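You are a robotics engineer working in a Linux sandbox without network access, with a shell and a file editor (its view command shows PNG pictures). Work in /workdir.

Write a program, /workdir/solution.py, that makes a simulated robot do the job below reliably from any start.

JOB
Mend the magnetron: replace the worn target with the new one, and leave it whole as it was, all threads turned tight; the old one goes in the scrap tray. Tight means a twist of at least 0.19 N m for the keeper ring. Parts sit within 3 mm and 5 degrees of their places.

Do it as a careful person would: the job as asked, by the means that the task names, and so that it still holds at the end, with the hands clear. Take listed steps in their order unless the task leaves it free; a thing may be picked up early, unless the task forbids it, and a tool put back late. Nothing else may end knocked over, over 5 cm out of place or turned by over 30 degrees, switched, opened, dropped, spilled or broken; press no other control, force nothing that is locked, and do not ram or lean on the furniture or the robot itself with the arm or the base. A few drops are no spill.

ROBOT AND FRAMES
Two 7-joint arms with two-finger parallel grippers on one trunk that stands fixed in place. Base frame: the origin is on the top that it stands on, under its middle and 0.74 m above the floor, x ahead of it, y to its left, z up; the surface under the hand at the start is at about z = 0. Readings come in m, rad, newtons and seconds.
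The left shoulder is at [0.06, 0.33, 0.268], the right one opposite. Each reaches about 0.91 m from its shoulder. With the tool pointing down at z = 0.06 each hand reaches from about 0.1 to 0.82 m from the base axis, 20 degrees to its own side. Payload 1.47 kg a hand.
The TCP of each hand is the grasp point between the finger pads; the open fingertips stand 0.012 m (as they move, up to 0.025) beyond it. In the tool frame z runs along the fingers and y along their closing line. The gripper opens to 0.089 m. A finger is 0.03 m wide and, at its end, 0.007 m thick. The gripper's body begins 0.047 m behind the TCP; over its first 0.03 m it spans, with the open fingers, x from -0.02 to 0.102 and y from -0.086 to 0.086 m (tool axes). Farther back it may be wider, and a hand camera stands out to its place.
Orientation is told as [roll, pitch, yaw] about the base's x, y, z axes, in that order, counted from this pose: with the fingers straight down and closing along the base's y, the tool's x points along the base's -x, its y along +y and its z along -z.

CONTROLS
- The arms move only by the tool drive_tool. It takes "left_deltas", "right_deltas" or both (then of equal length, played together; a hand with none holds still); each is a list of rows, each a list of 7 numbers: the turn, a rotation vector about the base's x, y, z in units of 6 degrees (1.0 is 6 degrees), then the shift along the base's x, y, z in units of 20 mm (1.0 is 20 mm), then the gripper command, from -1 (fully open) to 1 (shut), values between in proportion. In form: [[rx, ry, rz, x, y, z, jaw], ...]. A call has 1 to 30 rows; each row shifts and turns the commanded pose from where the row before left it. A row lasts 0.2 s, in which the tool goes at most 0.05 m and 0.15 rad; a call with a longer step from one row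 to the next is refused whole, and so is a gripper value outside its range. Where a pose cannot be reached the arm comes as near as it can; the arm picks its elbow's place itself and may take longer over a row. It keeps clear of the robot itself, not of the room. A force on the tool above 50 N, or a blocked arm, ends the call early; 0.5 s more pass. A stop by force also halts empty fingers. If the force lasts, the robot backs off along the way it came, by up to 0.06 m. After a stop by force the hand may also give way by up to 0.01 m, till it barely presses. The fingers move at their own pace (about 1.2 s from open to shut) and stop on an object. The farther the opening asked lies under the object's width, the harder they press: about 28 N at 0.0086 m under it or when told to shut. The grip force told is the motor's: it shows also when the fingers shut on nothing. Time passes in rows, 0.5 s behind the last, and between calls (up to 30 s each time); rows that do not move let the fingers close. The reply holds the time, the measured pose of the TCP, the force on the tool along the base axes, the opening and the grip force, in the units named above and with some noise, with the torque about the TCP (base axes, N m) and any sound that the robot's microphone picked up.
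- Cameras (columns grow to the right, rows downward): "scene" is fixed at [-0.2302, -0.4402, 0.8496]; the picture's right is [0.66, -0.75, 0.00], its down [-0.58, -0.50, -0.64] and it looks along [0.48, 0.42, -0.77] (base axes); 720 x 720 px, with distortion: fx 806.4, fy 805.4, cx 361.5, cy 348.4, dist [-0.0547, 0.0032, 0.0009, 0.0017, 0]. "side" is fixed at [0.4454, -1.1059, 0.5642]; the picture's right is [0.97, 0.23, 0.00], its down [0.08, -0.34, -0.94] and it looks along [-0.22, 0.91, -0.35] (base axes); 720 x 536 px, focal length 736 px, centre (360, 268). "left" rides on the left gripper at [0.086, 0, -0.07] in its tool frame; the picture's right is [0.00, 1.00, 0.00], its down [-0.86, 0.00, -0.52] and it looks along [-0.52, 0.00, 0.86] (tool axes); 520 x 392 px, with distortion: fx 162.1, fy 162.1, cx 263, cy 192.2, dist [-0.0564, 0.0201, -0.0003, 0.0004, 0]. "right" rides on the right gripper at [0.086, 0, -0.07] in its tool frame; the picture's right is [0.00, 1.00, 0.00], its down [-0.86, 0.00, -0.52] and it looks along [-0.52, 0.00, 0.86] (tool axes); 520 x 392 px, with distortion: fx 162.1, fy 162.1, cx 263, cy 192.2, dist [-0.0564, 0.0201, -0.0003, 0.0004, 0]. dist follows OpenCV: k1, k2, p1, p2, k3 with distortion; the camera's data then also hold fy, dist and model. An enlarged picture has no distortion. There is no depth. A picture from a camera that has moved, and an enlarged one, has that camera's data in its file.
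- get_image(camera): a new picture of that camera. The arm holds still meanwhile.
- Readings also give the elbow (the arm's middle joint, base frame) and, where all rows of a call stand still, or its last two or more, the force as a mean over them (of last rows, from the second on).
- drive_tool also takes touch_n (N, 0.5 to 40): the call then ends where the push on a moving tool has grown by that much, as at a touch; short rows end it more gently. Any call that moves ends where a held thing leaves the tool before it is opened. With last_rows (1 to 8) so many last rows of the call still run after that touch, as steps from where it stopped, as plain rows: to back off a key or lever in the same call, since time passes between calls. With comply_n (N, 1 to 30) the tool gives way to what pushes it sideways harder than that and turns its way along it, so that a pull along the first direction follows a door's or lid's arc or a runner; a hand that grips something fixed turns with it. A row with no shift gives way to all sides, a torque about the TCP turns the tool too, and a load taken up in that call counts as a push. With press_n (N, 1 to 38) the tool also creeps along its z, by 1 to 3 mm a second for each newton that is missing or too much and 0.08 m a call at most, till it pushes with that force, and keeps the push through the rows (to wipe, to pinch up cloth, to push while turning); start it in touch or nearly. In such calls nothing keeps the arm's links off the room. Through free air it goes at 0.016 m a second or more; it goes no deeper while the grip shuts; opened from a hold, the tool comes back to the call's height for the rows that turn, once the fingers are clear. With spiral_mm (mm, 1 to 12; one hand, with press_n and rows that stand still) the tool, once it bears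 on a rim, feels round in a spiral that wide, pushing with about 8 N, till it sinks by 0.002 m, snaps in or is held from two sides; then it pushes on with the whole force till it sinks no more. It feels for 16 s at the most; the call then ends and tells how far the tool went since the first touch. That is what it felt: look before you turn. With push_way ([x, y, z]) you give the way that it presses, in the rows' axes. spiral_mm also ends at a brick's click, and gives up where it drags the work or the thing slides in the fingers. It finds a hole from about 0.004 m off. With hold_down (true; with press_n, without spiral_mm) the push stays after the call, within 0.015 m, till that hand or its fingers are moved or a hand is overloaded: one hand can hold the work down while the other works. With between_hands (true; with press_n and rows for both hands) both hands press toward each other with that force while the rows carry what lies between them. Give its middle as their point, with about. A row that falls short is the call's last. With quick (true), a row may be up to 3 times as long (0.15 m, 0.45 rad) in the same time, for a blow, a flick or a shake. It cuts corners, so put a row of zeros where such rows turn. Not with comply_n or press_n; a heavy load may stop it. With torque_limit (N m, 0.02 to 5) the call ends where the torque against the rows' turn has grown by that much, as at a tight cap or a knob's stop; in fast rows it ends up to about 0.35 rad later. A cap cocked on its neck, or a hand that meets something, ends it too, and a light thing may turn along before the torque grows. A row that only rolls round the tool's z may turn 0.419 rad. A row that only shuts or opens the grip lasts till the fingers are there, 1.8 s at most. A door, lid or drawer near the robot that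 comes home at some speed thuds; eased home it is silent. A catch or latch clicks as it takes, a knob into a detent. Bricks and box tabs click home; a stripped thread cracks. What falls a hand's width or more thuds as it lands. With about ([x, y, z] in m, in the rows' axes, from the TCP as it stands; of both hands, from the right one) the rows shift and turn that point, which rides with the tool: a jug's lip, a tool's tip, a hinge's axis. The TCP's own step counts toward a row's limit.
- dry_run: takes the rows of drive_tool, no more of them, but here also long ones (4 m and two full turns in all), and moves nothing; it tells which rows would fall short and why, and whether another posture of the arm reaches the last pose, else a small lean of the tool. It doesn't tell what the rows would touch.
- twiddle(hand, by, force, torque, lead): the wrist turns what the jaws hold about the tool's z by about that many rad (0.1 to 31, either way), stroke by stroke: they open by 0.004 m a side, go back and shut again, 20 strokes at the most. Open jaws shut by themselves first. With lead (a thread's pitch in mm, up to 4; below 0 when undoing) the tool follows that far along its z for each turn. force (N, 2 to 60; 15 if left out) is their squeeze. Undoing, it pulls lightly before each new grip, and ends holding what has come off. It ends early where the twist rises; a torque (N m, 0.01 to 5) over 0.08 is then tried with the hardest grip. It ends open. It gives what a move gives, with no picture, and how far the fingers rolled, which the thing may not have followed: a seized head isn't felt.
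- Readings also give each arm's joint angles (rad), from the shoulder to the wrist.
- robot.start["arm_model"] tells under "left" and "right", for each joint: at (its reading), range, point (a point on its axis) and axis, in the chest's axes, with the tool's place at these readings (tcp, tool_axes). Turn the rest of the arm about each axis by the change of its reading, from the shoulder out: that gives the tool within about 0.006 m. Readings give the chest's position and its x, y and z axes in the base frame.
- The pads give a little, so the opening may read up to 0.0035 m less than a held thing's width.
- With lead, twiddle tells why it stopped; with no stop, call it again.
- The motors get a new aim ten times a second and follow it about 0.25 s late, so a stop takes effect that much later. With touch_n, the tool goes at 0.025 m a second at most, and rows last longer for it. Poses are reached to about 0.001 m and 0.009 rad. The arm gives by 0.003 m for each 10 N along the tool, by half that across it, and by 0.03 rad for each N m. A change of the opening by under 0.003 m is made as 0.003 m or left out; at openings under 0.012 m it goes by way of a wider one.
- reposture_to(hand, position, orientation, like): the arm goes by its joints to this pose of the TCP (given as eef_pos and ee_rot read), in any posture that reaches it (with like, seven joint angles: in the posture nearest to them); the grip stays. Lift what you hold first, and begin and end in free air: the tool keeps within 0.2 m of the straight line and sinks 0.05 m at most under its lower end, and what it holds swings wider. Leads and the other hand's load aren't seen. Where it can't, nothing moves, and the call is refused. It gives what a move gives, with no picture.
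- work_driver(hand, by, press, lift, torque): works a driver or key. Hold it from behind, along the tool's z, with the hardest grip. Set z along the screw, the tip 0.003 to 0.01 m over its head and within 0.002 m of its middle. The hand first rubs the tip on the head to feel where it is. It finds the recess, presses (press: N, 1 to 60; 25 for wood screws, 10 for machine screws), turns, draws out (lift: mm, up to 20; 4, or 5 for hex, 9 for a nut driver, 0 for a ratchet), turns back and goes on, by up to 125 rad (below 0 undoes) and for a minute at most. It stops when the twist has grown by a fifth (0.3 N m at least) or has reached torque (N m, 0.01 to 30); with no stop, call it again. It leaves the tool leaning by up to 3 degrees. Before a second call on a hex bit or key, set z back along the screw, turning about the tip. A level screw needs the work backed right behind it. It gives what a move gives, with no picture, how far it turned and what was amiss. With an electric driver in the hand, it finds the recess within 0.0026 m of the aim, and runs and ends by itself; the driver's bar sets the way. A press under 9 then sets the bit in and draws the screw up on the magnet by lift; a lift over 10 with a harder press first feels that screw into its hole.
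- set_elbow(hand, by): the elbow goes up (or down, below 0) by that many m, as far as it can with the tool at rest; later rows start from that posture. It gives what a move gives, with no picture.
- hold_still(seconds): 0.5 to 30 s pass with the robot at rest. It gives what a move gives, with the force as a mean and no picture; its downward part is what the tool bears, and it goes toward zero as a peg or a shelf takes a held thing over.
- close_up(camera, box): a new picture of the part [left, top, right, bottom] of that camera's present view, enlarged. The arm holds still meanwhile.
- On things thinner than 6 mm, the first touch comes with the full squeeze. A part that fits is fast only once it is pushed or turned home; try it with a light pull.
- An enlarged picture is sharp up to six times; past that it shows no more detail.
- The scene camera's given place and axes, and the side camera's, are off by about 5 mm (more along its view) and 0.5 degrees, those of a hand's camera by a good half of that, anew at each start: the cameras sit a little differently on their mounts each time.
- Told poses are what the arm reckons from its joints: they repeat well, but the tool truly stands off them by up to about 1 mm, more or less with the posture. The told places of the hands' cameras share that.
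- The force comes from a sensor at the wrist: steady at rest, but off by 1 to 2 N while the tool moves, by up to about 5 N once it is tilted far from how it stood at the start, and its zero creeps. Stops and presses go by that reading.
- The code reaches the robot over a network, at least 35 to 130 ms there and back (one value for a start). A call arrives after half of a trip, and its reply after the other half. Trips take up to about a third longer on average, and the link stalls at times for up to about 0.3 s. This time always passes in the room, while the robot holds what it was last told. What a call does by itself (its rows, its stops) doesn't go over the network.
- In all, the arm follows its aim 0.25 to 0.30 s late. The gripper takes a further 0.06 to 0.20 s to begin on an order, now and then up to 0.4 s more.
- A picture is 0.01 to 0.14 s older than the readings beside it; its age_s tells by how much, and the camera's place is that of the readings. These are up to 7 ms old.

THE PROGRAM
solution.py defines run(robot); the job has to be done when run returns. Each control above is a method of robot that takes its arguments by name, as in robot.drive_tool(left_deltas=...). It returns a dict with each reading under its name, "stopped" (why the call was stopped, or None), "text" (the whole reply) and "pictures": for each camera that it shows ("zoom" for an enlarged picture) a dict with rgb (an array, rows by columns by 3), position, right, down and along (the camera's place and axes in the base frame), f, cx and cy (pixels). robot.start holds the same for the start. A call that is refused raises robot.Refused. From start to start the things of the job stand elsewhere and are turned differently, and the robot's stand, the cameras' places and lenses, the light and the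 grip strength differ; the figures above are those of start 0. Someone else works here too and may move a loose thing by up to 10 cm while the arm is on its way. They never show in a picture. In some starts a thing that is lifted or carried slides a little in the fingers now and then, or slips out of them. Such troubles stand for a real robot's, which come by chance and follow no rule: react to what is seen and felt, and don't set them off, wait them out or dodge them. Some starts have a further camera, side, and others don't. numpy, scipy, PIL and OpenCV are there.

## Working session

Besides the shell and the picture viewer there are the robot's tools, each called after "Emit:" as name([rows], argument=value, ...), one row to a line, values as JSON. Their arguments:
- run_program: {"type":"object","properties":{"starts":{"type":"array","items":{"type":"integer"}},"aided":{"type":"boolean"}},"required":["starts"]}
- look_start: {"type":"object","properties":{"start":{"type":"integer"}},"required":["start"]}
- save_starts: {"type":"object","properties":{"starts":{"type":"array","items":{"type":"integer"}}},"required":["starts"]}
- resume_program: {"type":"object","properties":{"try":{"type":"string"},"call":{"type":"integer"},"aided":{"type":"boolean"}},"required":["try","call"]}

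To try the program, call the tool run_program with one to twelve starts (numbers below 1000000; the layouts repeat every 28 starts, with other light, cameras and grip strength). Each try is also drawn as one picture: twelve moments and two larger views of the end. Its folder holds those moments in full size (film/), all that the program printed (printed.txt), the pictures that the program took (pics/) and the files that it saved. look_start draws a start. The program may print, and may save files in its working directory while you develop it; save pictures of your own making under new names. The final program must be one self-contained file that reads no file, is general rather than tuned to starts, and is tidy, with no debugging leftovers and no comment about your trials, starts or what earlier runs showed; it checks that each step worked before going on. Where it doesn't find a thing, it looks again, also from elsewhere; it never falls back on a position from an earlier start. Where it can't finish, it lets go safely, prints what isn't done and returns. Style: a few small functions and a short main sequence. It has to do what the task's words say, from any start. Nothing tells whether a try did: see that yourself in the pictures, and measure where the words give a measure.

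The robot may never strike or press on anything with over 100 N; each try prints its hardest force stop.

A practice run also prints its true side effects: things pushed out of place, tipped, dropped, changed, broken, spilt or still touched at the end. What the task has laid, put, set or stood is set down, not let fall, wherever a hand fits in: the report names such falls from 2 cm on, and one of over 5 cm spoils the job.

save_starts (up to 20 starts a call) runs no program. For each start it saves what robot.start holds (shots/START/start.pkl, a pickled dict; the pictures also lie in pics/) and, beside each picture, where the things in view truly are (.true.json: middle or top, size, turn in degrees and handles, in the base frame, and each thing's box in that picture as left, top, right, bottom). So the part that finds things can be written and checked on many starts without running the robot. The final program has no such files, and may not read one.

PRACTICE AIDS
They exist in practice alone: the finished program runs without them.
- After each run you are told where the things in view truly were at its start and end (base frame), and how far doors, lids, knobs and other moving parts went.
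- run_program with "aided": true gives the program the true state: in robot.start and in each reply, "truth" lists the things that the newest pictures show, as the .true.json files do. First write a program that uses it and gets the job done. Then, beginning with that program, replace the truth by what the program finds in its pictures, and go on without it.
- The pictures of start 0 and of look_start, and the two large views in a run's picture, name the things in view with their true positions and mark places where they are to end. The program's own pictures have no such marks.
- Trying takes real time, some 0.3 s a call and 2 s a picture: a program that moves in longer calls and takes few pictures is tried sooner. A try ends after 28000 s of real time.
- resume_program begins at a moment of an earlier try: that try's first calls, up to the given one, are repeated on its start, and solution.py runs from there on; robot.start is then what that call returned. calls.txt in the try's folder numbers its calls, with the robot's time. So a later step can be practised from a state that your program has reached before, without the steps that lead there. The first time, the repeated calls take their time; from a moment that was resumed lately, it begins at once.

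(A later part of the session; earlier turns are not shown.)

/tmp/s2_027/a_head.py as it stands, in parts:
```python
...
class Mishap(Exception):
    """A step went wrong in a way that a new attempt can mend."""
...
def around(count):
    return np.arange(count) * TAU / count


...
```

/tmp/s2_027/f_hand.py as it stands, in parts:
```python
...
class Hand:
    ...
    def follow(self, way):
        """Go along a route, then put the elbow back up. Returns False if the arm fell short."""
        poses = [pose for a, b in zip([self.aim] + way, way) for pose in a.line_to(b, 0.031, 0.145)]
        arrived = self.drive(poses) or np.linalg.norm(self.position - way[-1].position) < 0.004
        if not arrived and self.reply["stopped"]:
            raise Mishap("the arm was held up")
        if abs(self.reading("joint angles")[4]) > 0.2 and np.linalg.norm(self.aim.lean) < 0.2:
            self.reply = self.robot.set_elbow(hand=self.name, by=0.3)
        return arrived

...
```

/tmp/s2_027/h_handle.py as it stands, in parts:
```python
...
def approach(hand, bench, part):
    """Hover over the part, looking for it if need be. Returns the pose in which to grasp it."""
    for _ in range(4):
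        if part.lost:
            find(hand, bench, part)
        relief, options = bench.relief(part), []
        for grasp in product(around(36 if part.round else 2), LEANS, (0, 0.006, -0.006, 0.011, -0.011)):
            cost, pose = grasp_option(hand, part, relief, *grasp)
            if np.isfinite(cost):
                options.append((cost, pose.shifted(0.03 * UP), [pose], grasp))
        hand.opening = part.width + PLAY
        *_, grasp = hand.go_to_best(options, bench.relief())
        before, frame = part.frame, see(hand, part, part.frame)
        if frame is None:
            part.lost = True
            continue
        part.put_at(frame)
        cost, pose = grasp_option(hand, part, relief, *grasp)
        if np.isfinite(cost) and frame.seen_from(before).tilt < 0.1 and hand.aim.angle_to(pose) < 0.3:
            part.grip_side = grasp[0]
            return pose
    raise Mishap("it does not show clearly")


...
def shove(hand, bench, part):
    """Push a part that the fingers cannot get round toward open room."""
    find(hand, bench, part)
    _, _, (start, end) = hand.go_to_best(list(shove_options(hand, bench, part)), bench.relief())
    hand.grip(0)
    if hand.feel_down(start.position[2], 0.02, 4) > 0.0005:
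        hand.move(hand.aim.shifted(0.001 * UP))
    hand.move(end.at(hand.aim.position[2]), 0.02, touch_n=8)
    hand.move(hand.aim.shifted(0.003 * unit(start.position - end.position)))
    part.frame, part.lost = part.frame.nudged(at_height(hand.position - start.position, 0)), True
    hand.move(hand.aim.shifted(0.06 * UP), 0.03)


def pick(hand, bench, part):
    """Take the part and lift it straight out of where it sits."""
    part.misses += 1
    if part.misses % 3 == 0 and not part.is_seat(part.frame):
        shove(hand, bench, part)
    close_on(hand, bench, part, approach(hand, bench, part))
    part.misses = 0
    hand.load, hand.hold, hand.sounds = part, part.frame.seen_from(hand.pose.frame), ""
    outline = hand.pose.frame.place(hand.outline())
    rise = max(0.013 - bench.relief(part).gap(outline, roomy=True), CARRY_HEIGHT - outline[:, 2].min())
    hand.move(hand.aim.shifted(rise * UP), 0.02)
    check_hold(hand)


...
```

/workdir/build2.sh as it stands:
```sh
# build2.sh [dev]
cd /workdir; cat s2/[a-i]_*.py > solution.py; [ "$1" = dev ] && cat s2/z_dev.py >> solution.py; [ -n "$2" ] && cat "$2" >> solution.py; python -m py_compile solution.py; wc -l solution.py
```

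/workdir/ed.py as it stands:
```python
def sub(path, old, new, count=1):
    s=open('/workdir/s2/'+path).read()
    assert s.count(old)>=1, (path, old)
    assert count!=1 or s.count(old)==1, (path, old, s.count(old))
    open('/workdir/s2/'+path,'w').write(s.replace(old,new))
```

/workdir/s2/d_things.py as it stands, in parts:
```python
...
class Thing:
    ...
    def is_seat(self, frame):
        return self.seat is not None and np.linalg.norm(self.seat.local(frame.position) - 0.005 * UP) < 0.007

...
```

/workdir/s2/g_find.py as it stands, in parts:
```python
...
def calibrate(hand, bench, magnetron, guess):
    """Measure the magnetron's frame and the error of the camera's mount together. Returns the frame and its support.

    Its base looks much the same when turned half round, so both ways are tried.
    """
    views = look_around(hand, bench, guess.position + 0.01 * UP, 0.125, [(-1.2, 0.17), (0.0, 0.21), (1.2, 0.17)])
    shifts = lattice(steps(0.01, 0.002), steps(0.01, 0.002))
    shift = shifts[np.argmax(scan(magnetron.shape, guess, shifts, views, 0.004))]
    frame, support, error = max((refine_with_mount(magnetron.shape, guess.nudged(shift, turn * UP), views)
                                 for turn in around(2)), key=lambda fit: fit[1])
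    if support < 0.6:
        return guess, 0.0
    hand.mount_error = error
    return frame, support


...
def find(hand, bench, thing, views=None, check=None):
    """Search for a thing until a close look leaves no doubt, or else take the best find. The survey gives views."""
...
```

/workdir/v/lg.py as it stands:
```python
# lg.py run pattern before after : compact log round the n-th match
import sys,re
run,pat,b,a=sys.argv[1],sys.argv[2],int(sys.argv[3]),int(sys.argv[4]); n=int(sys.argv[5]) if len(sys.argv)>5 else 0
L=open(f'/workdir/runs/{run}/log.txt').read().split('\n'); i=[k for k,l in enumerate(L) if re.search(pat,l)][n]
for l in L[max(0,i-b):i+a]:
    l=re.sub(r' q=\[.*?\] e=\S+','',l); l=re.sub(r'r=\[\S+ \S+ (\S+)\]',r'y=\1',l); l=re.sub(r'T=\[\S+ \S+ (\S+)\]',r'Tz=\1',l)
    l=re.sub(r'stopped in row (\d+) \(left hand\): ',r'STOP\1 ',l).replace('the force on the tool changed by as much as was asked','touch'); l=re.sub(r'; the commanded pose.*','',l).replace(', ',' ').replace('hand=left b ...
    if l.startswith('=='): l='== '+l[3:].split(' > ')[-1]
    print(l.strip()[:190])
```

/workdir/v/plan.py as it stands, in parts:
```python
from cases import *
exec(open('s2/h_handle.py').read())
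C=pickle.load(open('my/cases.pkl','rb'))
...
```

```bash
cd /workdir; python - <<'E'
from ed import sub
sub('g_find.py','''    Its base looks much the same when turned half round, so both ways are tried.''','''    Its base looks much the same from all sides, so each quarter turn is tried.''')
sub('g_find.py','for turn in around(2)), key','for turn in around(4)), key')
E
python v/lg.py 027_start130 "did not get round" 22 40
```

```text
#469 725.1 drive 12 p=[0.2103 -0.1176 0.1529] y=2.609 F=[0.0 -0.5 -0.4] Tz=0.01 w=0.0888 g=0.0
chose cost 0.00 strain 0.01 of 143 at [ 0.2107 -0.1193  0.1571] yaw 2.59 lean [0. 0. 0.]
#470 pic 59
measure chimney: [210.7 -118.6 75.4] tilt 0.0 turn 0.4 s=0.80 d=(0.0 0.6 -0.9) | true [0.21 -0.119 0.087] z[0.075 0.099] yaw -91.0 tilt 0
== empty_hand
== press_on shutter
== fit
== pick
== approach
#472 729.1 drive 9 p=[0.3237 -0.1506 0.0694] y=2.468 F=[0.2 -0.5 -0.2] Tz=0.01 w=0.0328 g=0.1
#473 730.1 set_e  p=[0.3237 -0.1506 0.0692] y=2.468 F=[0.4 -0.5 -0.2] Tz=0.01 w=0.0328 g=0.0
chose cost 0.01 strain 0.01 of 54 at [ 0.324  -0.1528  0.0421] yaw 2.45 lean [ 0. -0. -0.] [3.142 0.    0.   ]
#474 pic 60
measure shutter: [323.8 -152.4 -0.1] tilt 0.2 turn 50.4 s=0.80 d=(-0.3 0.3 0.0) | true [0.35 -0.122 0.015] z[0.0 0.03] yaw -130.0 tilt 0
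== close_on
#475 731.3 drive 1 p=[0.3237 -0.1507 0.0693] y=2.468 F=[0.4 -0.4 -0.2] Tz=0.01 w=0.0328 g=0.0
#476 732.4 drive 2 p=[0.3235 -0.1527 0.0694] y=2.468 F=[0.1 -0.4 -0.1] Tz=0.02 w=0.0328 g=0.0
#477 734.7 drive 8 p=[0.3237 -0.1527 0.0379] y=2.468 F=[0.2 -0.5 -0.2] Tz=0.02 w=0.0328 g=0.1 touch_n=4
#478 736.4 drive 2 p=[0.3235 -0.1528 0.0379] y=2.468 F=[0.3 -0.6 -0.2] Tz=0.0 w=0.026 g=27.7
#479 737.9 drive 2 p=[0.3235 -0.1528 0.0379] y=2.468 F=[0.2 -0.5 -0.2] Tz=0.02 w=0.0332 g=0.0
#480 739.6 drive 5 p=[0.3232 -0.1531 0.0689] y=2.468 F=[0.0 -0.6 -0.2] Tz=0.01 w=0.0332 g=0.1
#481 740.6 set_e  p=[0.3232 -0.153 0.0688] y=2.468 F=[0.0 -0.6 0.0] Tz=0.01 w=0.0332 g=0.1
!! close_on Mishap the fingers did not get round it
!! pick Mishap the fingers did not get round it
!! fit Mishap the fingers did not get round it
!! press_on Mishap the fingers did not get round it
== empty_hand
== press_on shutter
== fit
== pick
== approach
#483 742.2 drive 3 p=[0.3236 -0.1507 0.0691] y=2.468 F=[0.1 -0.7 -0.2] Tz=0.01 w=0.0332 g=0.0
#484 743.2 set_e  p=[0.3236 -0.1508 0.069] y=2.468 F=[0.2 -0.8 -0.3] Tz=0.01 w=0.0332 g=0.1
chose cost 0.11 strain 0.01 of 54 at [ 0.3237 -0.1524  0.0421] yaw 2.45 lean [0. 0. 0.] [3.142 0.    0.   ]
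#485 pic 61
measure shutter: [323.9 -152.2 -0.3] tilt 0.2 turn 50.4 s=0.79 d=(0.2 0.1 -0.1) | true [0.35 -0.122 0.015] z[0.0 0.03] yaw -130.0 tilt 0
== close_on
#486 744.3 drive 1 p=[0.3236 -0.1508 0.069] y=2.468 F=[0.1 -0.7 -0.3] Tz=0.01 w=0.0332 g=0.0
#487 745.4 drive 2 p=[0.3238 -0.1523 0.069] y=2.468 F=[0.1 -0.7 -0.4] Tz=0.02 w=0.0332 g=0.0
#488 747.7 drive 8 p=[0.324 -0.1523 0.0376] y=2.468 F=[0.0 -0.4 -0.1] Tz=0.01 w=0.0332 g=0.2 touch_n=4
#489 749.2 drive 2 p=[0.3239 -0.1522 0.0378] y=2.468 F=[0.2 0.0 0.2] Tz=0.01 w=0.026 g=27.9
#490 750.4 drive 2 p=[0.324 -0.1521 0.0377] y=2.468 F=[0.1 -0.5 -0.2] Tz=0.02 w=0.0332 g=0.1
#491 752.2 drive 5 p=[0.3238 -0.1521 0.0694] y=2.468 F=[0.2 -0.6 -0.3] Tz=0.0 w=0.0332 g=0.0
#492 753.2 set_e  p=[0.3238 -0.1521 0.0693] y=2.468 F=[0.1 -0.7 -0.4] Tz=0.01 w=0.0332 g=0.0
!! close_on Mishap the fingers did not get round it
!! pick Mishap the fingers did not get round it
!! fit Mishap the fingers did not get round it
!! press_on Mishap the fingers did not get round it
== empty_hand
== press_on shutter
== fit
== pick
== shove
== find shutter
#494 757.0 drive 9 p=[0.3501 -0.1189 0.206] y=-2.928 F=[0.1 -0.4 -0.2] Tz=0.01 w=0.0884 g=0.1
chose cost 0.00 strain 0.02 of 143 at [ 0.3505 -0.1202  0.21  ] yaw 3.34 lean [ 0.  0. -0.]
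#495 pic 62
#497 760.3 drive 11 p=[0.3504 -0.1185 0.2056] y=2.159 F=[0.0 -0.7 -0.5] Tz=0.01 w=0.0884 g=0.1
chose cost 0.00 strain 0.00 of 143 at [ 0.3505 -0.1202  0.21  ] yaw 2.14 lean [0. 0. 0.]
#498 pic 63
#500 763.6 drive 11 p=[0.3502 -0.1184 0.2057] y=0.956 F=[-0.1 -0.5 -0.2] Tz=0.01 w=0.0884 g=0.1
chose cost 0.00 strain 0.02 of 143 at [ 0.3505 -0.1202  0.21  ] yaw 0.94 lean [0. 0. 0.]
```

```bash
cd /workdir; cat > v/drift.py <<'E'
import re,sys,glob,numpy as np
np.set_printoptions(suppress=True,linewidth=250)
for run in sorted(glob.glob(f'runs/{sys.argv[1]}*')):
    L=open(run+'/log.txt').read().split('\n'); p=None; out=[]; tag=''
    for l in L:
        m=re.match(r'\s+#(\d+) \S+ \w+ +\d* ?p=\[(.*?)\]',l)
        if m: n=m[1]; p=np.array(eval('['+m[2]+']'))
        if l.startswith('=='): tag=l
        m=re.match(r'chose cost (\S+) strain \S+ of (\d+) at \[(.*?)\]',l)
        if m and m[2]=='143' and float(m[1])<0.01:
            d=1000*(p-np.array([float(v) for v in m[3].split()])); out.append(f'#{n}:{d[0]:.0f},{d[1]:.0f},{d[2]:.0f}')
    print(run,' '.join(out[::int(sys.argv[2])]))
E
python v/drift.py 027_start130 1; python v/drift.py 027 3
```

```text
runs/027_start130 #6:-1,-0,0 #10:-0,-0,-0 #13:-0,-1,-0 #16:-0,-0,1 #19:-0,-0,0 #22:-0,0,0 #25:-0,-0,1 #29:-1,-0,-0 #32:-0,-1,0 #35:-0,-0,0 #39:0,-0,0 #224:-1,-0,1 #227:-1,-0,-0 #248:-1,0,0 #251:-0,0,-0 #273:-0,-0,0 #276:-0,-0,-0 #294:0,-0,1 #297:-0,-0,1 #389:-1,-1,-0 #392:-0,-1,-1 #466:-0,2,-4 #469:-0,2,-4 #494:-0,1,-4 #497:-0,2,-4 #500:-0,2,-4 #504:-1,2,-4 #518:-1,2,0 #521:-1,1,-0 #524:-1,2,-0 #531:-1,2,0 #553:-0,-1,0 #556:-0,-1,-0 #569:-1,-0,-0 #572:-1,-0,0
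runs/027_start112 #6:0,0,0 #17:-0,-0,0 #29:0,-0,0 #40:0,0,-0 #251:1,-0,-0 #277:0,-0,-0 #388:-0,-0,-0 #417:0,-0,1 #459:-0,-0,0 #490:-0,0,-0
runs/027_start118 #8:0,0,0 #19:0,-0,0 #31:0,0,0 #42:0,0,0 #225:-0,0,-0 #268:-1,-0,-0 #409:0,-0,1 #451:0,0,0 #492:0,-0,0
runs/027_start127 #8:-0,-0,-0 #19:1,0,0 #31:-0,0,-0 #44:0,0,-0 #254:0,-0,1 #303:-0,0,0 #436:-0,-0,1 #482:0,1,0 #501:-1,0,0
runs/027_start129 #8:-1,0,-1 #19:0,0,-0 #30:0,0,0 #41:0,0,0 #227:0,0,-1 #277:-0,-0,-0 #409:0,1,1 #455:0,-0,-0 #488:-0,1,-0
runs/027_start130 #6:-1,-0,0 #16:-0,-0,1 #25:-0,-0,1 #35:-0,-0,0 #227:-1,-0,-0 #273:-0,-0,0 #297:-0,-0,1 #466:-0,2,-4 #497:-0,2,-4 #518:-1,2,0 #531:-1,2,0 #569:-1,-0,-0
runs/027_start135 #6:1,-0,-0 #17:0,0,-0 #28:0,0,-0 #38:0,0,-1
runs/027_start142 #6:0,0,-0 #17:0,0,-0 #29:1,-0,0 #63:0,0,1 #75:0,0,0 #118:-0,-0,-0 #311:-0,-0,1 #345:-0,0,0 #450:0,-0,-0 #479:0,-0,1 #543:-0,-0,0 #562:-0,-0,-0
runs/027_start144 #4:-1,0,-0 #14:0,0,0 #23:0,-0,-0 #33:0,0,-0 #216:0,0,-1 #263:0,0,0 #287:0,0,1 #390:0,0,1 #409:-0,0,1 #453:0,0,0 #473:0,-0,0
runs/027_start147 #4:0,0,-1 #15:0,-0,0 #24:0,0,-0 #34:0,0,-0 #225:0,-0,0 #275:-0,-0,-0 #299:1,-1,-0 #416:0,0,0 #448:0,-0,0 #484:-1,1,0
runs/027_start156 #4:-1,0,-1 #15:-0,-0,-0 #28:-1,-0,0 #222:-0,-0,-1 #272:-0,-0,0 #411:-0,1,1
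runs/027_start159 #8:-0,0,-0 #19:0,0,-0 #31:-0,-0,-0 #42:0,0,3 #223:0,-0,0 #271:0,0,-0 #415:0,0,1 #454:0,0,-0 #494:-0,1,-0
runs/027_start161 #7:-0,-0,-0 #18:-0,-0,-0 #30:-0,0,0 #224:-0,-0,-0 #259:-1,-0,0 #305:-1,-1,0 #397:0,0,0 #434:-0,-0,1 #463:0,-0,0 #498:0,0,0
```

```bash
cd /workdir; python v/lg.py 027_start130 "#392 " 0 105 | cut -c1-170
```

```text
#392 597.0 drive 12 p=[0.2103 -0.1198 0.1314] y=2.606 F=[0.3 0.0 -0.3] Tz=0.01 w=0.0888 g=0.0
chose cost 0.00 strain 0.01 of 143 at [ 0.2107 -0.1193  0.1323] yaw 2.59 lean [0. 0. 0.]
#393 pic 47
measure keeper ring: [210.5 -119.2 54.8] tilt 0.0 turn 0.4 s=0.81 d=(-0.2 0.0 -1.9) | true [0.21 -0.12 0.062] z[0.055 0.07] yaw -81.0 tilt 0
== empty_hand
== press_on ground shield
== fit
== pick
== approach
#395 601.8 drive 11 p=[0.33 -0.004 0.0943] y=1.939 F=[0.1 -0.2 -0.4] Tz=0.0 w=0.07 g=0.1
chose cost 0.00 strain 0.01 of 1489 at [ 0.3302 -0.0043  0.0442] yaw 1.93 lean [ 0.  0. -0.] [3.491 0.    0.   ]
#396 pic 48
measure ground shield: [330.4 -3.9 -0.2] tilt 0.1 turn 0.4 s=0.80 d=(0.2 0.3 -0.1) | true [0.33 -0.005 0.025] z[0.0 0.05] yaw -90.0 tilt 0
== close_on
#397 603.1 drive 1 p=[0.3298 -0.0042 0.0943] y=1.939 F=[0.0 -0.2 -0.2] Tz=0.01 w=0.07 g=0.1
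#398 604.1 drive 2 p=[0.3298 -0.0042 0.0943] y=1.939 F=[0.1 -0.2 -0.3] Tz=0.01 w=0.07 g=0.0
#399 605.3 drive 2 p=[0.3315 -0.0037 0.0942] y=1.939 F=[0.2 0.1 -0.3] Tz=0.0 w=0.07 g=0.1
#400 606.4 drive 2 p=[0.3299 -0.0042 0.0942] y=1.939 F=[0.3 -0.1 0.0] Tz=0.01 w=0.07 g=0.1
#401 607.5 drive 2 p=[0.33 -0.0042 0.0942] y=1.939 F=[0.3 -0.3 -0.2] Tz=0.01 w=0.07 g=0.0
#402 610.8 drive 13 p=[0.3303 -0.004 0.0434] y=1.939 F=[0.2 -0.2 -0.3] Tz=0.02 w=0.07 g=0.0 touch_n=4
#403 612.8 drive 2 p=[0.3301 -0.0039 0.0434] y=1.939 F=[0.3 -0.1 -0.3] Tz=0.01 w=0.0592 g=27.6
#404 615.3 drive 9 p=[0.3302 -0.0046 0.0767] y=1.939 F=[0.1 -0.3 -2.7] Tz=0.0 w=0.0592 g=27.6
== check_hold
#405 pic 49
measure ground shield: [330.8 -4.6 33.3] tilt 0.1 turn 0.4 s=0.90 d=(0.3 0.0 0.2) | true [0.33 -0.005 0.058] z[0.033 0.083] yaw -90.0 tilt 0
== put
#407 618.6 drive 10 p=[0.2094 -0.1199 0.1255] y=1.946 F=[0.2 -0.4 -2.5] Tz=0.01 w=0.0592 g=27.3
chose cost 0.10 strain 0.00 of 26 at [ 0.2101 -0.1192  0.0754] yaw 1.94 lean [-0.  0. -0.]
== check_hold
#408 pic 50
measure ground shield: [210.3 -119.5 82.4] tilt 0.1 turn 0.8 s=0.88 d=(0.3 0.4 0.3) | true [0.21 -0.12 0.107] z[0.082 0.132] yaw -90.0 tilt 0
#409 619.8 drive 1 p=[0.2098 -0.1196 0.1254] y=1.948 F=[0.2 -0.3 -2.6] Tz=0.01 w=0.0592 g=27.4
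#410 624.8 drive 27 p=[0.2097 -0.1195 0.0862] y=1.946 F=[0.5 -0.2 -2.9] Tz=0.01 w=0.0592 g=27.9 touch_n=4 STOP22 touch
#411 633.4 drive 2 p=[0.2094 -0.1187 0.0765] y=1.938 F=[0.6 -0.6 -1.7] Tz=0.01 w=0.0592 g=27.6 press_n=8 spiral_mm=3 push_way=[0 0 -1] the left tool went since the first 
== release [210.7 -119.3 32.0] tilt 0.0 turn 0.4
#412 634.9 drive 2 p=[0.2093 -0.1188 0.0765] y=1.936 F=[-0.1 -0.4 -0.4] Tz=0.01 w=0.0696 g=0.2
#413 636.6 drive 5 p=[0.2091 -0.119 0.1283] y=1.936 F=[0.2 -0.3 -0.1] Tz=0.01 w=0.0696 g=0.1
== confirm_seated
#415 639.3 drive 7 p=[0.2101 -0.12 0.1281] y=2.592 F=[0.0 -0.2 -0.2] Tz=0.01 w=0.0888 g=0.1
chose cost 0.01 strain 0.01 of 143 at [ 0.2107 -0.1193  0.1272] yaw 2.59 lean [0. 0. 0.]
#416 pic 51
#418 642.8 drive 12 p=[0.2106 -0.1195 0.1286] y=1.19 F=[-0.2 -0.4 -0.1] Tz=0.0 w=0.0888 g=0.2
chose cost 0.01 strain 0.01 of 143 at [ 0.2107 -0.1193  0.1272] yaw 1.19 lean [0. 0. 0.]
#419 pic 52
measure ground shield: [210.2 -119.3 33.5] tilt 0.0 turn 0.4 s=0.80 d=(-0.5 -0.1 -3.5) | true [0.21 -0.12 0.058] z[0.033 0.083] yaw -90.0 tilt 0
#421 645.0 drive 4 p=[0.2105 -0.1196 0.1287] y=1.192 F=[0.0 -0.5 -0.3] Tz=0.02 w=0.0888 g=0.0
chose cost 0.00 strain 0.01 of 21 at [ 0.2107 -0.1193  0.0969] yaw 1.19 lean [0. 0. 0.]
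#422 646.9 drive 2 p=[0.2106 -0.1195 0.1286] y=1.192 F=[0.0 -0.6 -0.2] Tz=0.02 w=0.034 g=0.0
#423 649.5 drive 8 p=[0.21 -0.1202 0.1079] y=1.192 F=[0.4 -0.2 0.3] Tz=0.01 w=0.034 g=0.1 touch_n=4 STOP8 touch
#424 650.6 drive 2 p=[0.2104 -0.1201 0.1078] y=1.192 F=[-0.6 -0.4 3.8] Tz=0.02 w=0.0344 g=0.2
#425 651.7 drive 2 p=[0.2108 -0.1206 0.1078] y=1.19 F=[-1.0 2.9 8.7] Tz=-0.01 w=0.0344 g=1.1
#426 652.8 drive 2 p=[0.2107 -0.1206 0.1077] y=1.19 F=[-0.5 3.8 12.3] Tz=-0.03 w=0.0348 g=1.1
#427 654.4 drive 2 p=[0.2115 -0.1215 0.1062] y=1.196 F=[-0.3 2.7 13.0] Tz=0.02 w=0.0416 g=3.1
#428 655.7 drive 2 p=[0.2105 -0.1208 0.1081] y=1.194 F=[0.0 -0.1 1.1] Tz=0.0 w=0.0336 g=0.1  STOP2 the held thing left the tool
#429 656.8 drive 2 p=[0.2107 -0.121 0.1079] y=1.194 F=[-0.4 1.4 4.4] Tz=0.0 w=0.0336 g=0.0
#430 657.9 drive 2 p=[0.2108 -0.1212 0.1078] y=1.194 F=[-1.0 3.2 9.0] Tz=0.0 w=0.034 g=1.1
#431 659.0 drive 2 p=[0.211 -0.1216 0.1075] y=1.194 F=[-1.3 4.8 13.5] Tz=-0.01 w=0.0344 g=2.2
#432 660.0 drive 2 p=[0.2108 -0.1219 0.1073] y=1.194 F=[-1.1 5.2 17.0] Tz=-0.02 w=0.0348 g=3.2
#433 661.9 drive 2 p=[0.211 -0.1222 0.1062] y=1.19 F=[-1.4 7.7 19.1] Tz=0.05 w=0.0344 g=5.0  heard: snap
#434 663.2 drive 6 p=[0.2104 -0.12 0.1133] y=1.194 F=[0.1 -0.5 -0.3] Tz=0.0 w=0.0332 g=0.1  STOP4 the held thing left the tool
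== confirm_seated
#436 665.2 drive 3 p=[0.2105 -0.1191 0.1281] y=1.194 F=[0.4 -0.4 -0.3] Tz=0.01 w=0.0888 g=0.0
chose cost 0.01 strain 0.01 of 143 at [ 0.2107 -0.1193  0.1272] yaw 1.19 lean [0. 0. 0.]
#437 pic 53
#439 668.7 drive 12 p=[0.2105 -0.1191 0.1281] y=2.595 F=[0.2 -0.6 -0.1] Tz=0.01 w=0.0888 g=0.1
chose cost 0.01 strain 0.01 of 143 at [ 0.2107 -0.1193  0.1272] yaw 2.59 lean [0. 0. 0.]
#440 pic 54
measure ground shield: [210.3 -119.3 32.0] tilt 0.0 turn 0.4 s=0.78 d=(-0.4 -0.0 -1.3) | true [0.21 -0.12 0.057] z[0.032 0.082] yaw -90.0 tilt 0
== empty_hand
== fit chimney
== pick
== approach
#442 673.1 drive 11 p=[0.2356 -0.2615 0.0692] y=1.931 F=[0.1 -0.5 -0.2] Tz=0.01 w=0.0628 g=0.1
#443 674.2 set_e  p=[0.2354 -0.2614 0.0692] y=1.931 F=[0.3 -0.5 -0.4] Tz=0.01 w=0.0628 g=0.0
chose cost 0.00 strain 0.00 of 1107 at [ 0.2357 -0.2612  0.029 ] yaw 1.93 lean [0. 0. 0.] [3.491 0.    0.   ]
#444 pic 55
measure chimney: [235.7 -261.1 0.5] tilt 0.1 turn 0.4 s=0.87 d=(0.0 0.1 -0.1) | true [0.235 -0.262 0.012] z[0.0 0.024] yaw -90.0 tilt 0
== close_on
#445 675.4 drive 1 p=[0.2354 -0.2614 0.0692] y=1.931 F=[0.3 -0.4 -0.4] Tz=0.02 w=0.0628 g=0.2
#446 676.5 drive 2 p=[0.2354 -0.2614 0.0692] y=1.931 F=[0.5 -0.4 -0.4] Tz=0.02 w=0.0628 g=0.1
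#447 677.6 drive 2 p=[0.2363 -0.2605 0.0692] y=1.931 F=[0.3 -0.3 -0.3] Tz=0.01 w=0.0628 g=0.3
#448 678.7 drive 2 p=[0.2354 -0.2613 0.0692] y=1.931 F=[0.5 -0.2 -0.3] Tz=0.01 w=0.0628 g=0.2
#449 681.6 drive 11 p=[0.2357 -0.2612 0.0284] y=1.931 F=[0.3 -0.6 -0.4] Tz=0.02 w=0.0628 g=0.0 touch_n=4
#450 683.0 drive 2 p=[0.2358 -0.2614 0.0288] y=1.931 F=[0.2 -0.5 -0.2] Tz=0.02 w=0.052 g=27.3
#451 685.6 drive 9 p=[0.2357 -0.2605 0.0609] y=1.931 F=[0.1 -0.4 -1.2] Tz=0.02 w=0.052 g=26.8
== check_hold
#452 pic 56
measure chimney: [236.0 -259.8 33.0] tilt 0.1 turn 0.4 s=0.82 d=(0.4 0.4 0.4) | true [0.236 -0.261 0.044] z[0.032 0.056] yaw -90.0 tilt 0
== put
#454 689.2 drive 12 p=[0.2104 -0.1199 0.1221] y=1.932 F=[0.2 0.0 -1.3] Tz=0.02 w=0.052 g=27.4
chose cost 0.01 strain 0.00 of 36 at [ 0.2104 -0.12    0.1029] yaw 1.93 lean [ 0. -0.  0.]
== check_hold
#455 pic 57
measure chimney: [210.4 -119.3 93.9] tilt 0.1 turn 0.4 s=0.79 d=(-0.3 -0.0 -0.3) | true [0.21 -0.12 0.105] z[0.093 0.117] yaw -90.0 tilt 0
#456 690.5 drive 1 p=[0.2102 -0.12 0.1223] y=1.93 F=[0.3 -0.2 -1.3] Tz=0.02 w=0.052 g=27.1
#457 691.6 drive 2 p=[0.2102 -0.1199 0.1222] y=1.93 F=[0.2 -0.1 -1.3] Tz=0.02 w=0.052 g=27.2
#458 692.7 drive 2 p=[0.2113 -0.1196 0.1226] y=1.93 F=[0.2 -0.3 -1.3] Tz=0.02 w=0.052 g=27.3
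#459 693.8 drive 2 p=[0.2107 -0.1206 0.1223] y=1.93 F=[0.3 -0.4 -1.3] Tz=0.01 w=0.052 g=26.9
#460 694.9 drive 2 p=[0.2108 -0.1206 0.1223] y=1.93 F=[0.2 -0.3 -1.4] Tz=0.01 w=0.052 g=27.2
#461 697.6 drive 12 p=[0.2108 -0.12 0.1083] y=1.93 F=[0.4 -0.1 -1.1] Tz=0.02 w=0.052 g=27.0 touch_n=4 STOP10 touch
#462 715.1 drive 2 p=[0.2103 -0.1191 0.1017] y=1.875 F=[-0.8 1.1 6.8] Tz=0.06 w=0.052 g=26.6 press_n=8 spiral_mm=3 push_way=[0 0 -1] the left tool went since the first to
== release [210.7 -119.3 75.0] tilt 0.0 turn 0.4
#463 716.8 drive 2 p=[0.2103 -0.119 0.1017] y=1.875 F=[0.2 -0.4 -0.3] Tz=0.02 w=0.0632 g=0.0
#464 718.5 drive 5 p=[0.2098 -0.1176 0.1412] y=1.892 F=[0.2 -0.3 -0.4] Tz=0.01 w=0.0632 g=0.0
== confirm_seated
```

```bash
cd /workdir; cat > v/press.py <<'E'
import re,sys,glob,numpy as np
np.set_printoptions(suppress=True,linewidth=250)
for run in sorted(r for p in sys.argv[2:] for r in glob.glob(f'runs/{p}_start*')):
    L=open(run+'/log.txt').read().split('\n'); out=[]; state=0
    for l in L:
        if l.startswith('=='):
            if state==2 and len(out)>0 and 'confirm' in l: state=0
            elif f'press_on {sys.argv[1]}' in l and 'fit > confirm_seated' in l: state=1
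        if state==1 and l.startswith('measure'): state=2
        m=re.match(r'\s+#(\d+) \S+ drive +\d* ?p=\[(.*?)\].*F=\[(.*?)\].* w=(\S+)',l)
        if m and state==2:
            F=eval('['+m[3]+']'); p=eval('['+m[2]+']')
            if F[2]>2 or 'snap' in l: out.append(f"{1000*p[2]:.0f}:{F[2]:.0f}/{np.hypot(*F[:2]):.0f}"+(f"w{1000*float(m[4]):.0f}" if float(m[4])>0.036 else '')+('S' if 'snap' in l else '')+('L' if 'left the tool' in l else ''))
    print(run[5:],' '.join(out))
E
python v/press.py "ground shield" 026 027; python v/press.py shutter 026 027
```

```text
026_start112 
026_start113 108:4/2 108:9/4 107:14/6 107:17/5 106:21/7w38S
026_start115 108:6/2 108:10/4 106:10/2w40 107:16/4 106:21/6S
026_start117 108:4/0 108:9/3 108:14/5 107:12/4S
026_start118 
026_start120 108:5/1 108:10/3 108:15/6 106:10/2S
026_start121 108:5/2 108:10/4 107:14/5 107:16/5 106:18/8S
026_start122 108:5/1 108:10/4 107:14/4 107:18/6 106:17/5S
026_start123 108:4/1 108:8/2 108:12/3 107:17/5 107:19/5 107:-0/1SL
026_start124 107:5/3 107:9/3 107:16/6 108:2/1L 107:8/4 107:11/5 107:15/6 106:21/9S
026_start125 108:5/2 108:10/5 108:15/6 107:19/7 105:18/8w38S
026_start126 108:5/2 108:10/2 107:14/5 107:19/6 104:14/4w45S
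027_start112 108:5/1 107:10/4 108:14/5 107:18/6S
027_start118 108:4/2 108:8/2 108:13/4 106:16/5S
027_start127 108:4/1 108:8/5 107:10/2 108:18/5 106:21/8S
027_start129 108:5/2 108:10/4 108:14/5 107:18/6 106:20/9S
027_start130 108:4/1 108:9/3 108:12/4 106:13/3w42 108:4/1 108:9/3 108:14/5 107:17/5 106:19/8S
027_start135 
027_start142 108:5/2 108:10/4 108:14/5 108:16/5 105:22/9w41S
027_start144 108:4/1 108:8/3 107:13/5 107:16/5 106:18/6S
027_start147 108:5/2 108:8/2 108:12/5 108:16/5 106:20/9S
027_start156 108:2/0 108:6/1 108:9/2 108:13/4 107:16/4 106:18/6S
027_start159 108:2/0 108:7/1 108:12/3 108:17/5 106:17/5S
027_start161 108:7/1 108:12/3 108:14/4 106:17/4S
026_start112 
026_start113 156:3/0 156:6/0 156:10/2 156:14/4 156:17/7S
026_start115 156:4/0 156:8/2 156:12/2 156:16/4 155:18/6S
026_start117 157:4/1 157:9/1 157:11/3 156:16/5 156:20/8S
026_start118 
026_start120 157:3/0 157:7/1 157:11/3 157:15/5 156:18/7S
026_start121 156:3/1 156:8/2 156:13/4 155:15/6S
026_start122 157:4/0 157:8/1 156:12/3 156:16/5 155:19/7S
026_start123 156:3/1 156:7/1 156:11/3 156:15/5 156:17/5 155:20/8S
026_start124 156:4/1 156:8/2 156:13/5 156:17/7S
026_start125 156:4/1 156:8/2 156:13/5 155:14/5S
026_start126 156:4/1 156:8/1 156:13/4 156:17/5 155:20/8S
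027_start112 156:3/1 156:7/1 156:11/2 156:15/4 155:16/5S
027_start118 157:3/1 156:8/2 156:12/4 156:15/6S
027_start127 157:4/2 156:8/3 156:13/6 156:15/7 155:20/11S
027_start129 156:4/1 156:9/3 156:13/4 156:16/3S
027_start130 157:4/1 157:7/1 157:10/1 157:14/2 156:16/5S
027_start135 
027_start142 157:3/0 157:7/1 157:11/3 157:15/5 156:18/8S
027_start144 156:4/0 156:7/0 156:11/2 156:14/4 156:18/5 155:20/8S
027_start147 156:4/0 156:7/2 156:10/4 156:14/5 155:17/8S
027_start156 156:4/1 156:6/1 156:9/1 156:13/3 156:16/5 155:17/5S
027_start159 
027_start161 156:3/1 156:8/1 156:12/3 156:15/5 155:18/8S
```

```bash
cd /workdir; python - <<'E'
from ed import sub
sub('f_hand.py','''        """Go along a route, then put the elbow back up. Returns False if the arm fell short."""''',
'''        """Go along a route, then put the elbow back up. Returns False if the arm fell short.

        A press leaves the arm's aim off its place, which shows once it is in free air.
        """''')
sub('f_hand.py','''            raise Mishap("the arm was held up")
''','''            raise Mishap("the arm was held up")
        if np.linalg.norm(self.position - self.aim.position) > 0.0015:
            self.aim = self.pose
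''')
sub('h_handle.py','''    find(hand, bench, part)
    _, _, (start, end)''','''    _, _, (start, end)''')
sub('h_handle.py','''    if part.misses % 3 == 0 and not part.is_seat(part.frame):
        shove(hand, bench, part)
''','''    if part.misses % 3 == 0:
        find(hand, bench, part)
        if not part.is_seat(part.frame):
            shove(hand, bench, part)
''')
E
cat > v/tight.py <<'E'
import re,sys,glob,numpy as np
for run in sorted(r for p in sys.argv[1:] for r in glob.glob(f'runs/{p}_start*')):
    L=open(run+'/log.txt').read().split('\n'); out=[]; on=False
    for l in L:
        if l.startswith('=='):
            if 'screw_on' in l and 'turn_ring' in l: on=True
            elif on and 'confirm' in l: on=False
        m=re.match(r'\s+#(\d+) \S+ (drive|hold_) +\d* ?p=\[(.*?)\] r=\[(.*?)\].*T=\[(.*?)\] w=(\S+)',l)
        if m and on:
            T=eval('['+m[5]+']'); r=eval('['+m[4]+']')
            if m[2]=='hold_' or 'torque_limit' in l: out.append(('|' if 'torque_limit' in l else '')+f"{T[2]:.2f}@{r[2]:.2f}" )
    print(run[5:],' '.join(out[-12:]))
E
python v/tight.py 026 027; cat runs/027_start130/printed.txt | tail; ls runs/027_start130
```

```text
026_start112 
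026_start113 |0.04@0.61 -0.03@2.53 |0.04@0.61 0.02@2.53 |0.03@0.61 0.02@2.53 |-0.20@1.16 0.28@1.13 0.29@1.10 0.29@1.06 0.31@1.02 0.34@0.98
026_start115 |-0.03@0.60 -0.04@2.52 |0.03@0.61 0.03@2.52 |0.03@0.60 -0.03@2.52 |0.03@0.60 0.02@2.52 |-0.22@0.90 0.28@0.88 0.30@0.84 0.33@0.80
026_start117 0.00@2.63 |0.05@0.71 0.00@2.64 |0.04@0.72 -0.02@2.63 |0.04@0.71 0.00@2.63 |-0.22@1.30 0.23@1.27 0.25@1.23 0.29@1.19 0.30@1.16
026_start118 
026_start120 -0.01@2.53 |0.04@0.61 0.00@2.53 |0.03@0.61 -0.01@2.53 |0.03@0.61 0.01@2.53 |-0.26@0.90 0.28@0.88 0.28@0.84 0.30@0.80 0.33@0.76
026_start121 |0.04@0.59 -0.02@2.50 |0.04@0.58 -0.01@2.50 |0.04@0.58 -0.02@2.50 |0.03@0.58 0.00@2.50 |-0.24@1.14 0.28@1.11 0.29@1.08 0.31@1.04
026_start122 |0.05@0.60 0.02@2.52 |0.04@0.61 0.01@2.53 |0.04@0.60 0.01@2.53 |0.05@0.60 -0.01@2.52 |-0.20@1.19 0.27@1.16 0.28@1.12 0.32@1.09
026_start123 0.00@2.48 |0.02@0.56 -0.01@2.48 |0.00@0.56 -0.04@2.48 |0.01@0.56 -0.02@2.48 |-0.03@0.57 0.00@2.48 |-0.26@0.83 0.28@0.81 0.30@0.77
026_start124 -0.04@2.52 |0.03@0.60 -0.02@2.51 |0.04@0.59 -0.04@2.51 |0.04@0.59 -0.01@2.51 |0.04@0.59 -0.04@2.51 |-0.25@1.17 0.25@1.15 0.27@1.11
026_start125 0.00@2.51 |0.04@0.59 0.00@2.52 |0.03@0.59 0.01@2.51 |0.04@0.59 -0.02@2.51 |0.05@0.59 -0.01@2.51 |-0.26@1.12 0.28@1.10 0.29@1.06
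026_start126 |0.04@0.59 -0.01@2.51 |0.03@0.59 -0.01@2.50 |0.04@0.58 -0.02@2.51 |0.04@0.59 0.00@2.50 |-0.27@1.16 0.26@1.14 0.26@1.10 0.32@1.06
027_start112 -0.03@2.52 |0.05@0.61 -0.02@2.52 |0.03@0.61 -0.01@2.52 |0.05@0.60 0.03@2.52 |0.04@0.60 0.02@2.52 |-0.17@1.14 0.30@1.11 0.34@1.08
027_start118 |0.05@0.71 -0.01@2.63 |0.03@0.70 0.00@2.63 |0.05@0.71 0.01@2.62 |0.04@0.71 0.02@2.62 |-0.25@1.24 0.29@1.21 0.30@1.18 0.32@1.14
027_start127 |0.03@0.71 -0.03@2.63 |-0.04@0.71 -0.06@2.63 |0.04@0.71 -0.03@2.63 |0.03@0.71 -0.02@2.63 |-0.24@1.27 0.25@1.24 0.24@1.20 0.30@1.16
027_start129 -0.03@2.51 |0.01@0.59 -0.05@2.51 |0.01@0.59 -0.05@2.51 |0.01@0.59 -0.03@2.51 |0.00@0.59 -0.03@2.51 |-0.31@1.14 0.23@1.12 0.27@1.08
027_start130 0.04@2.65 |0.05@0.73 0.02@2.65 |0.04@0.72 0.03@2.65 |-0.22@1.02 0.29@1.00 0.30@0.96 0.32@0.92 0.31@0.88 0.31@0.84 0.33@0.80
027_start135 
027_start142 |0.05@0.61 0.00@2.53 |0.02@0.61 -0.02@2.53 |0.04@0.61 -0.01@2.53 |0.03@0.61 0.00@2.53 |-0.24@1.18 0.28@1.15 0.28@1.12 0.30@1.08
027_start144 |0.05@0.73 0.01@2.65 |0.05@0.73 0.01@2.65 |0.05@0.73 0.00@2.65 |0.05@0.72 0.01@2.65 |-0.24@1.33 0.27@1.31 0.27@1.27 0.32@1.23
027_start147 -0.03@2.65 |0.03@0.73 0.00@2.65 |0.04@0.72 -0.02@2.65 |0.03@0.73 -0.03@2.65 |0.03@0.73 -0.05@2.65 |-0.26@1.33 0.24@1.31 0.26@1.27
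027_start156 |0.03@0.61 -0.03@2.53 |0.03@0.61 -0.04@2.52 |0.04@0.61 -0.04@2.52 |0.04@0.60 0.00@2.52 |-0.28@1.14 0.29@1.12 0.29@1.08 0.32@1.05
027_start159 |0.05@0.72 -0.01@2.63 |0.04@0.71 -0.01@2.63 |0.02@0.71 -0.02@2.63 |0.04@0.71 -0.01@2.63 |-0.27@1.23 0.28@1.22 0.28@1.17 0.31@1.14
027_start161 |0.04@0.62 0.00@2.54 |0.03@0.62 -0.01@2.53 |0.04@0.61 0.00@2.53 |0.03@0.61 -0.01@2.53 |-0.26@1.17 0.25@1.14 0.28@1.10 0.32@1.06
shutter: the fingers did not get round it
shutter: the fingers did not get round it
The magnetron is mended.
bench.pkl
calls.txt
data
film
film.png
log.txt
pics
printed.txt
solution.py
```

```bash
cd /workdir; sh build2.sh dev; cp -r s2 /tmp/s2_028
```

```text
1508 solution.py
```

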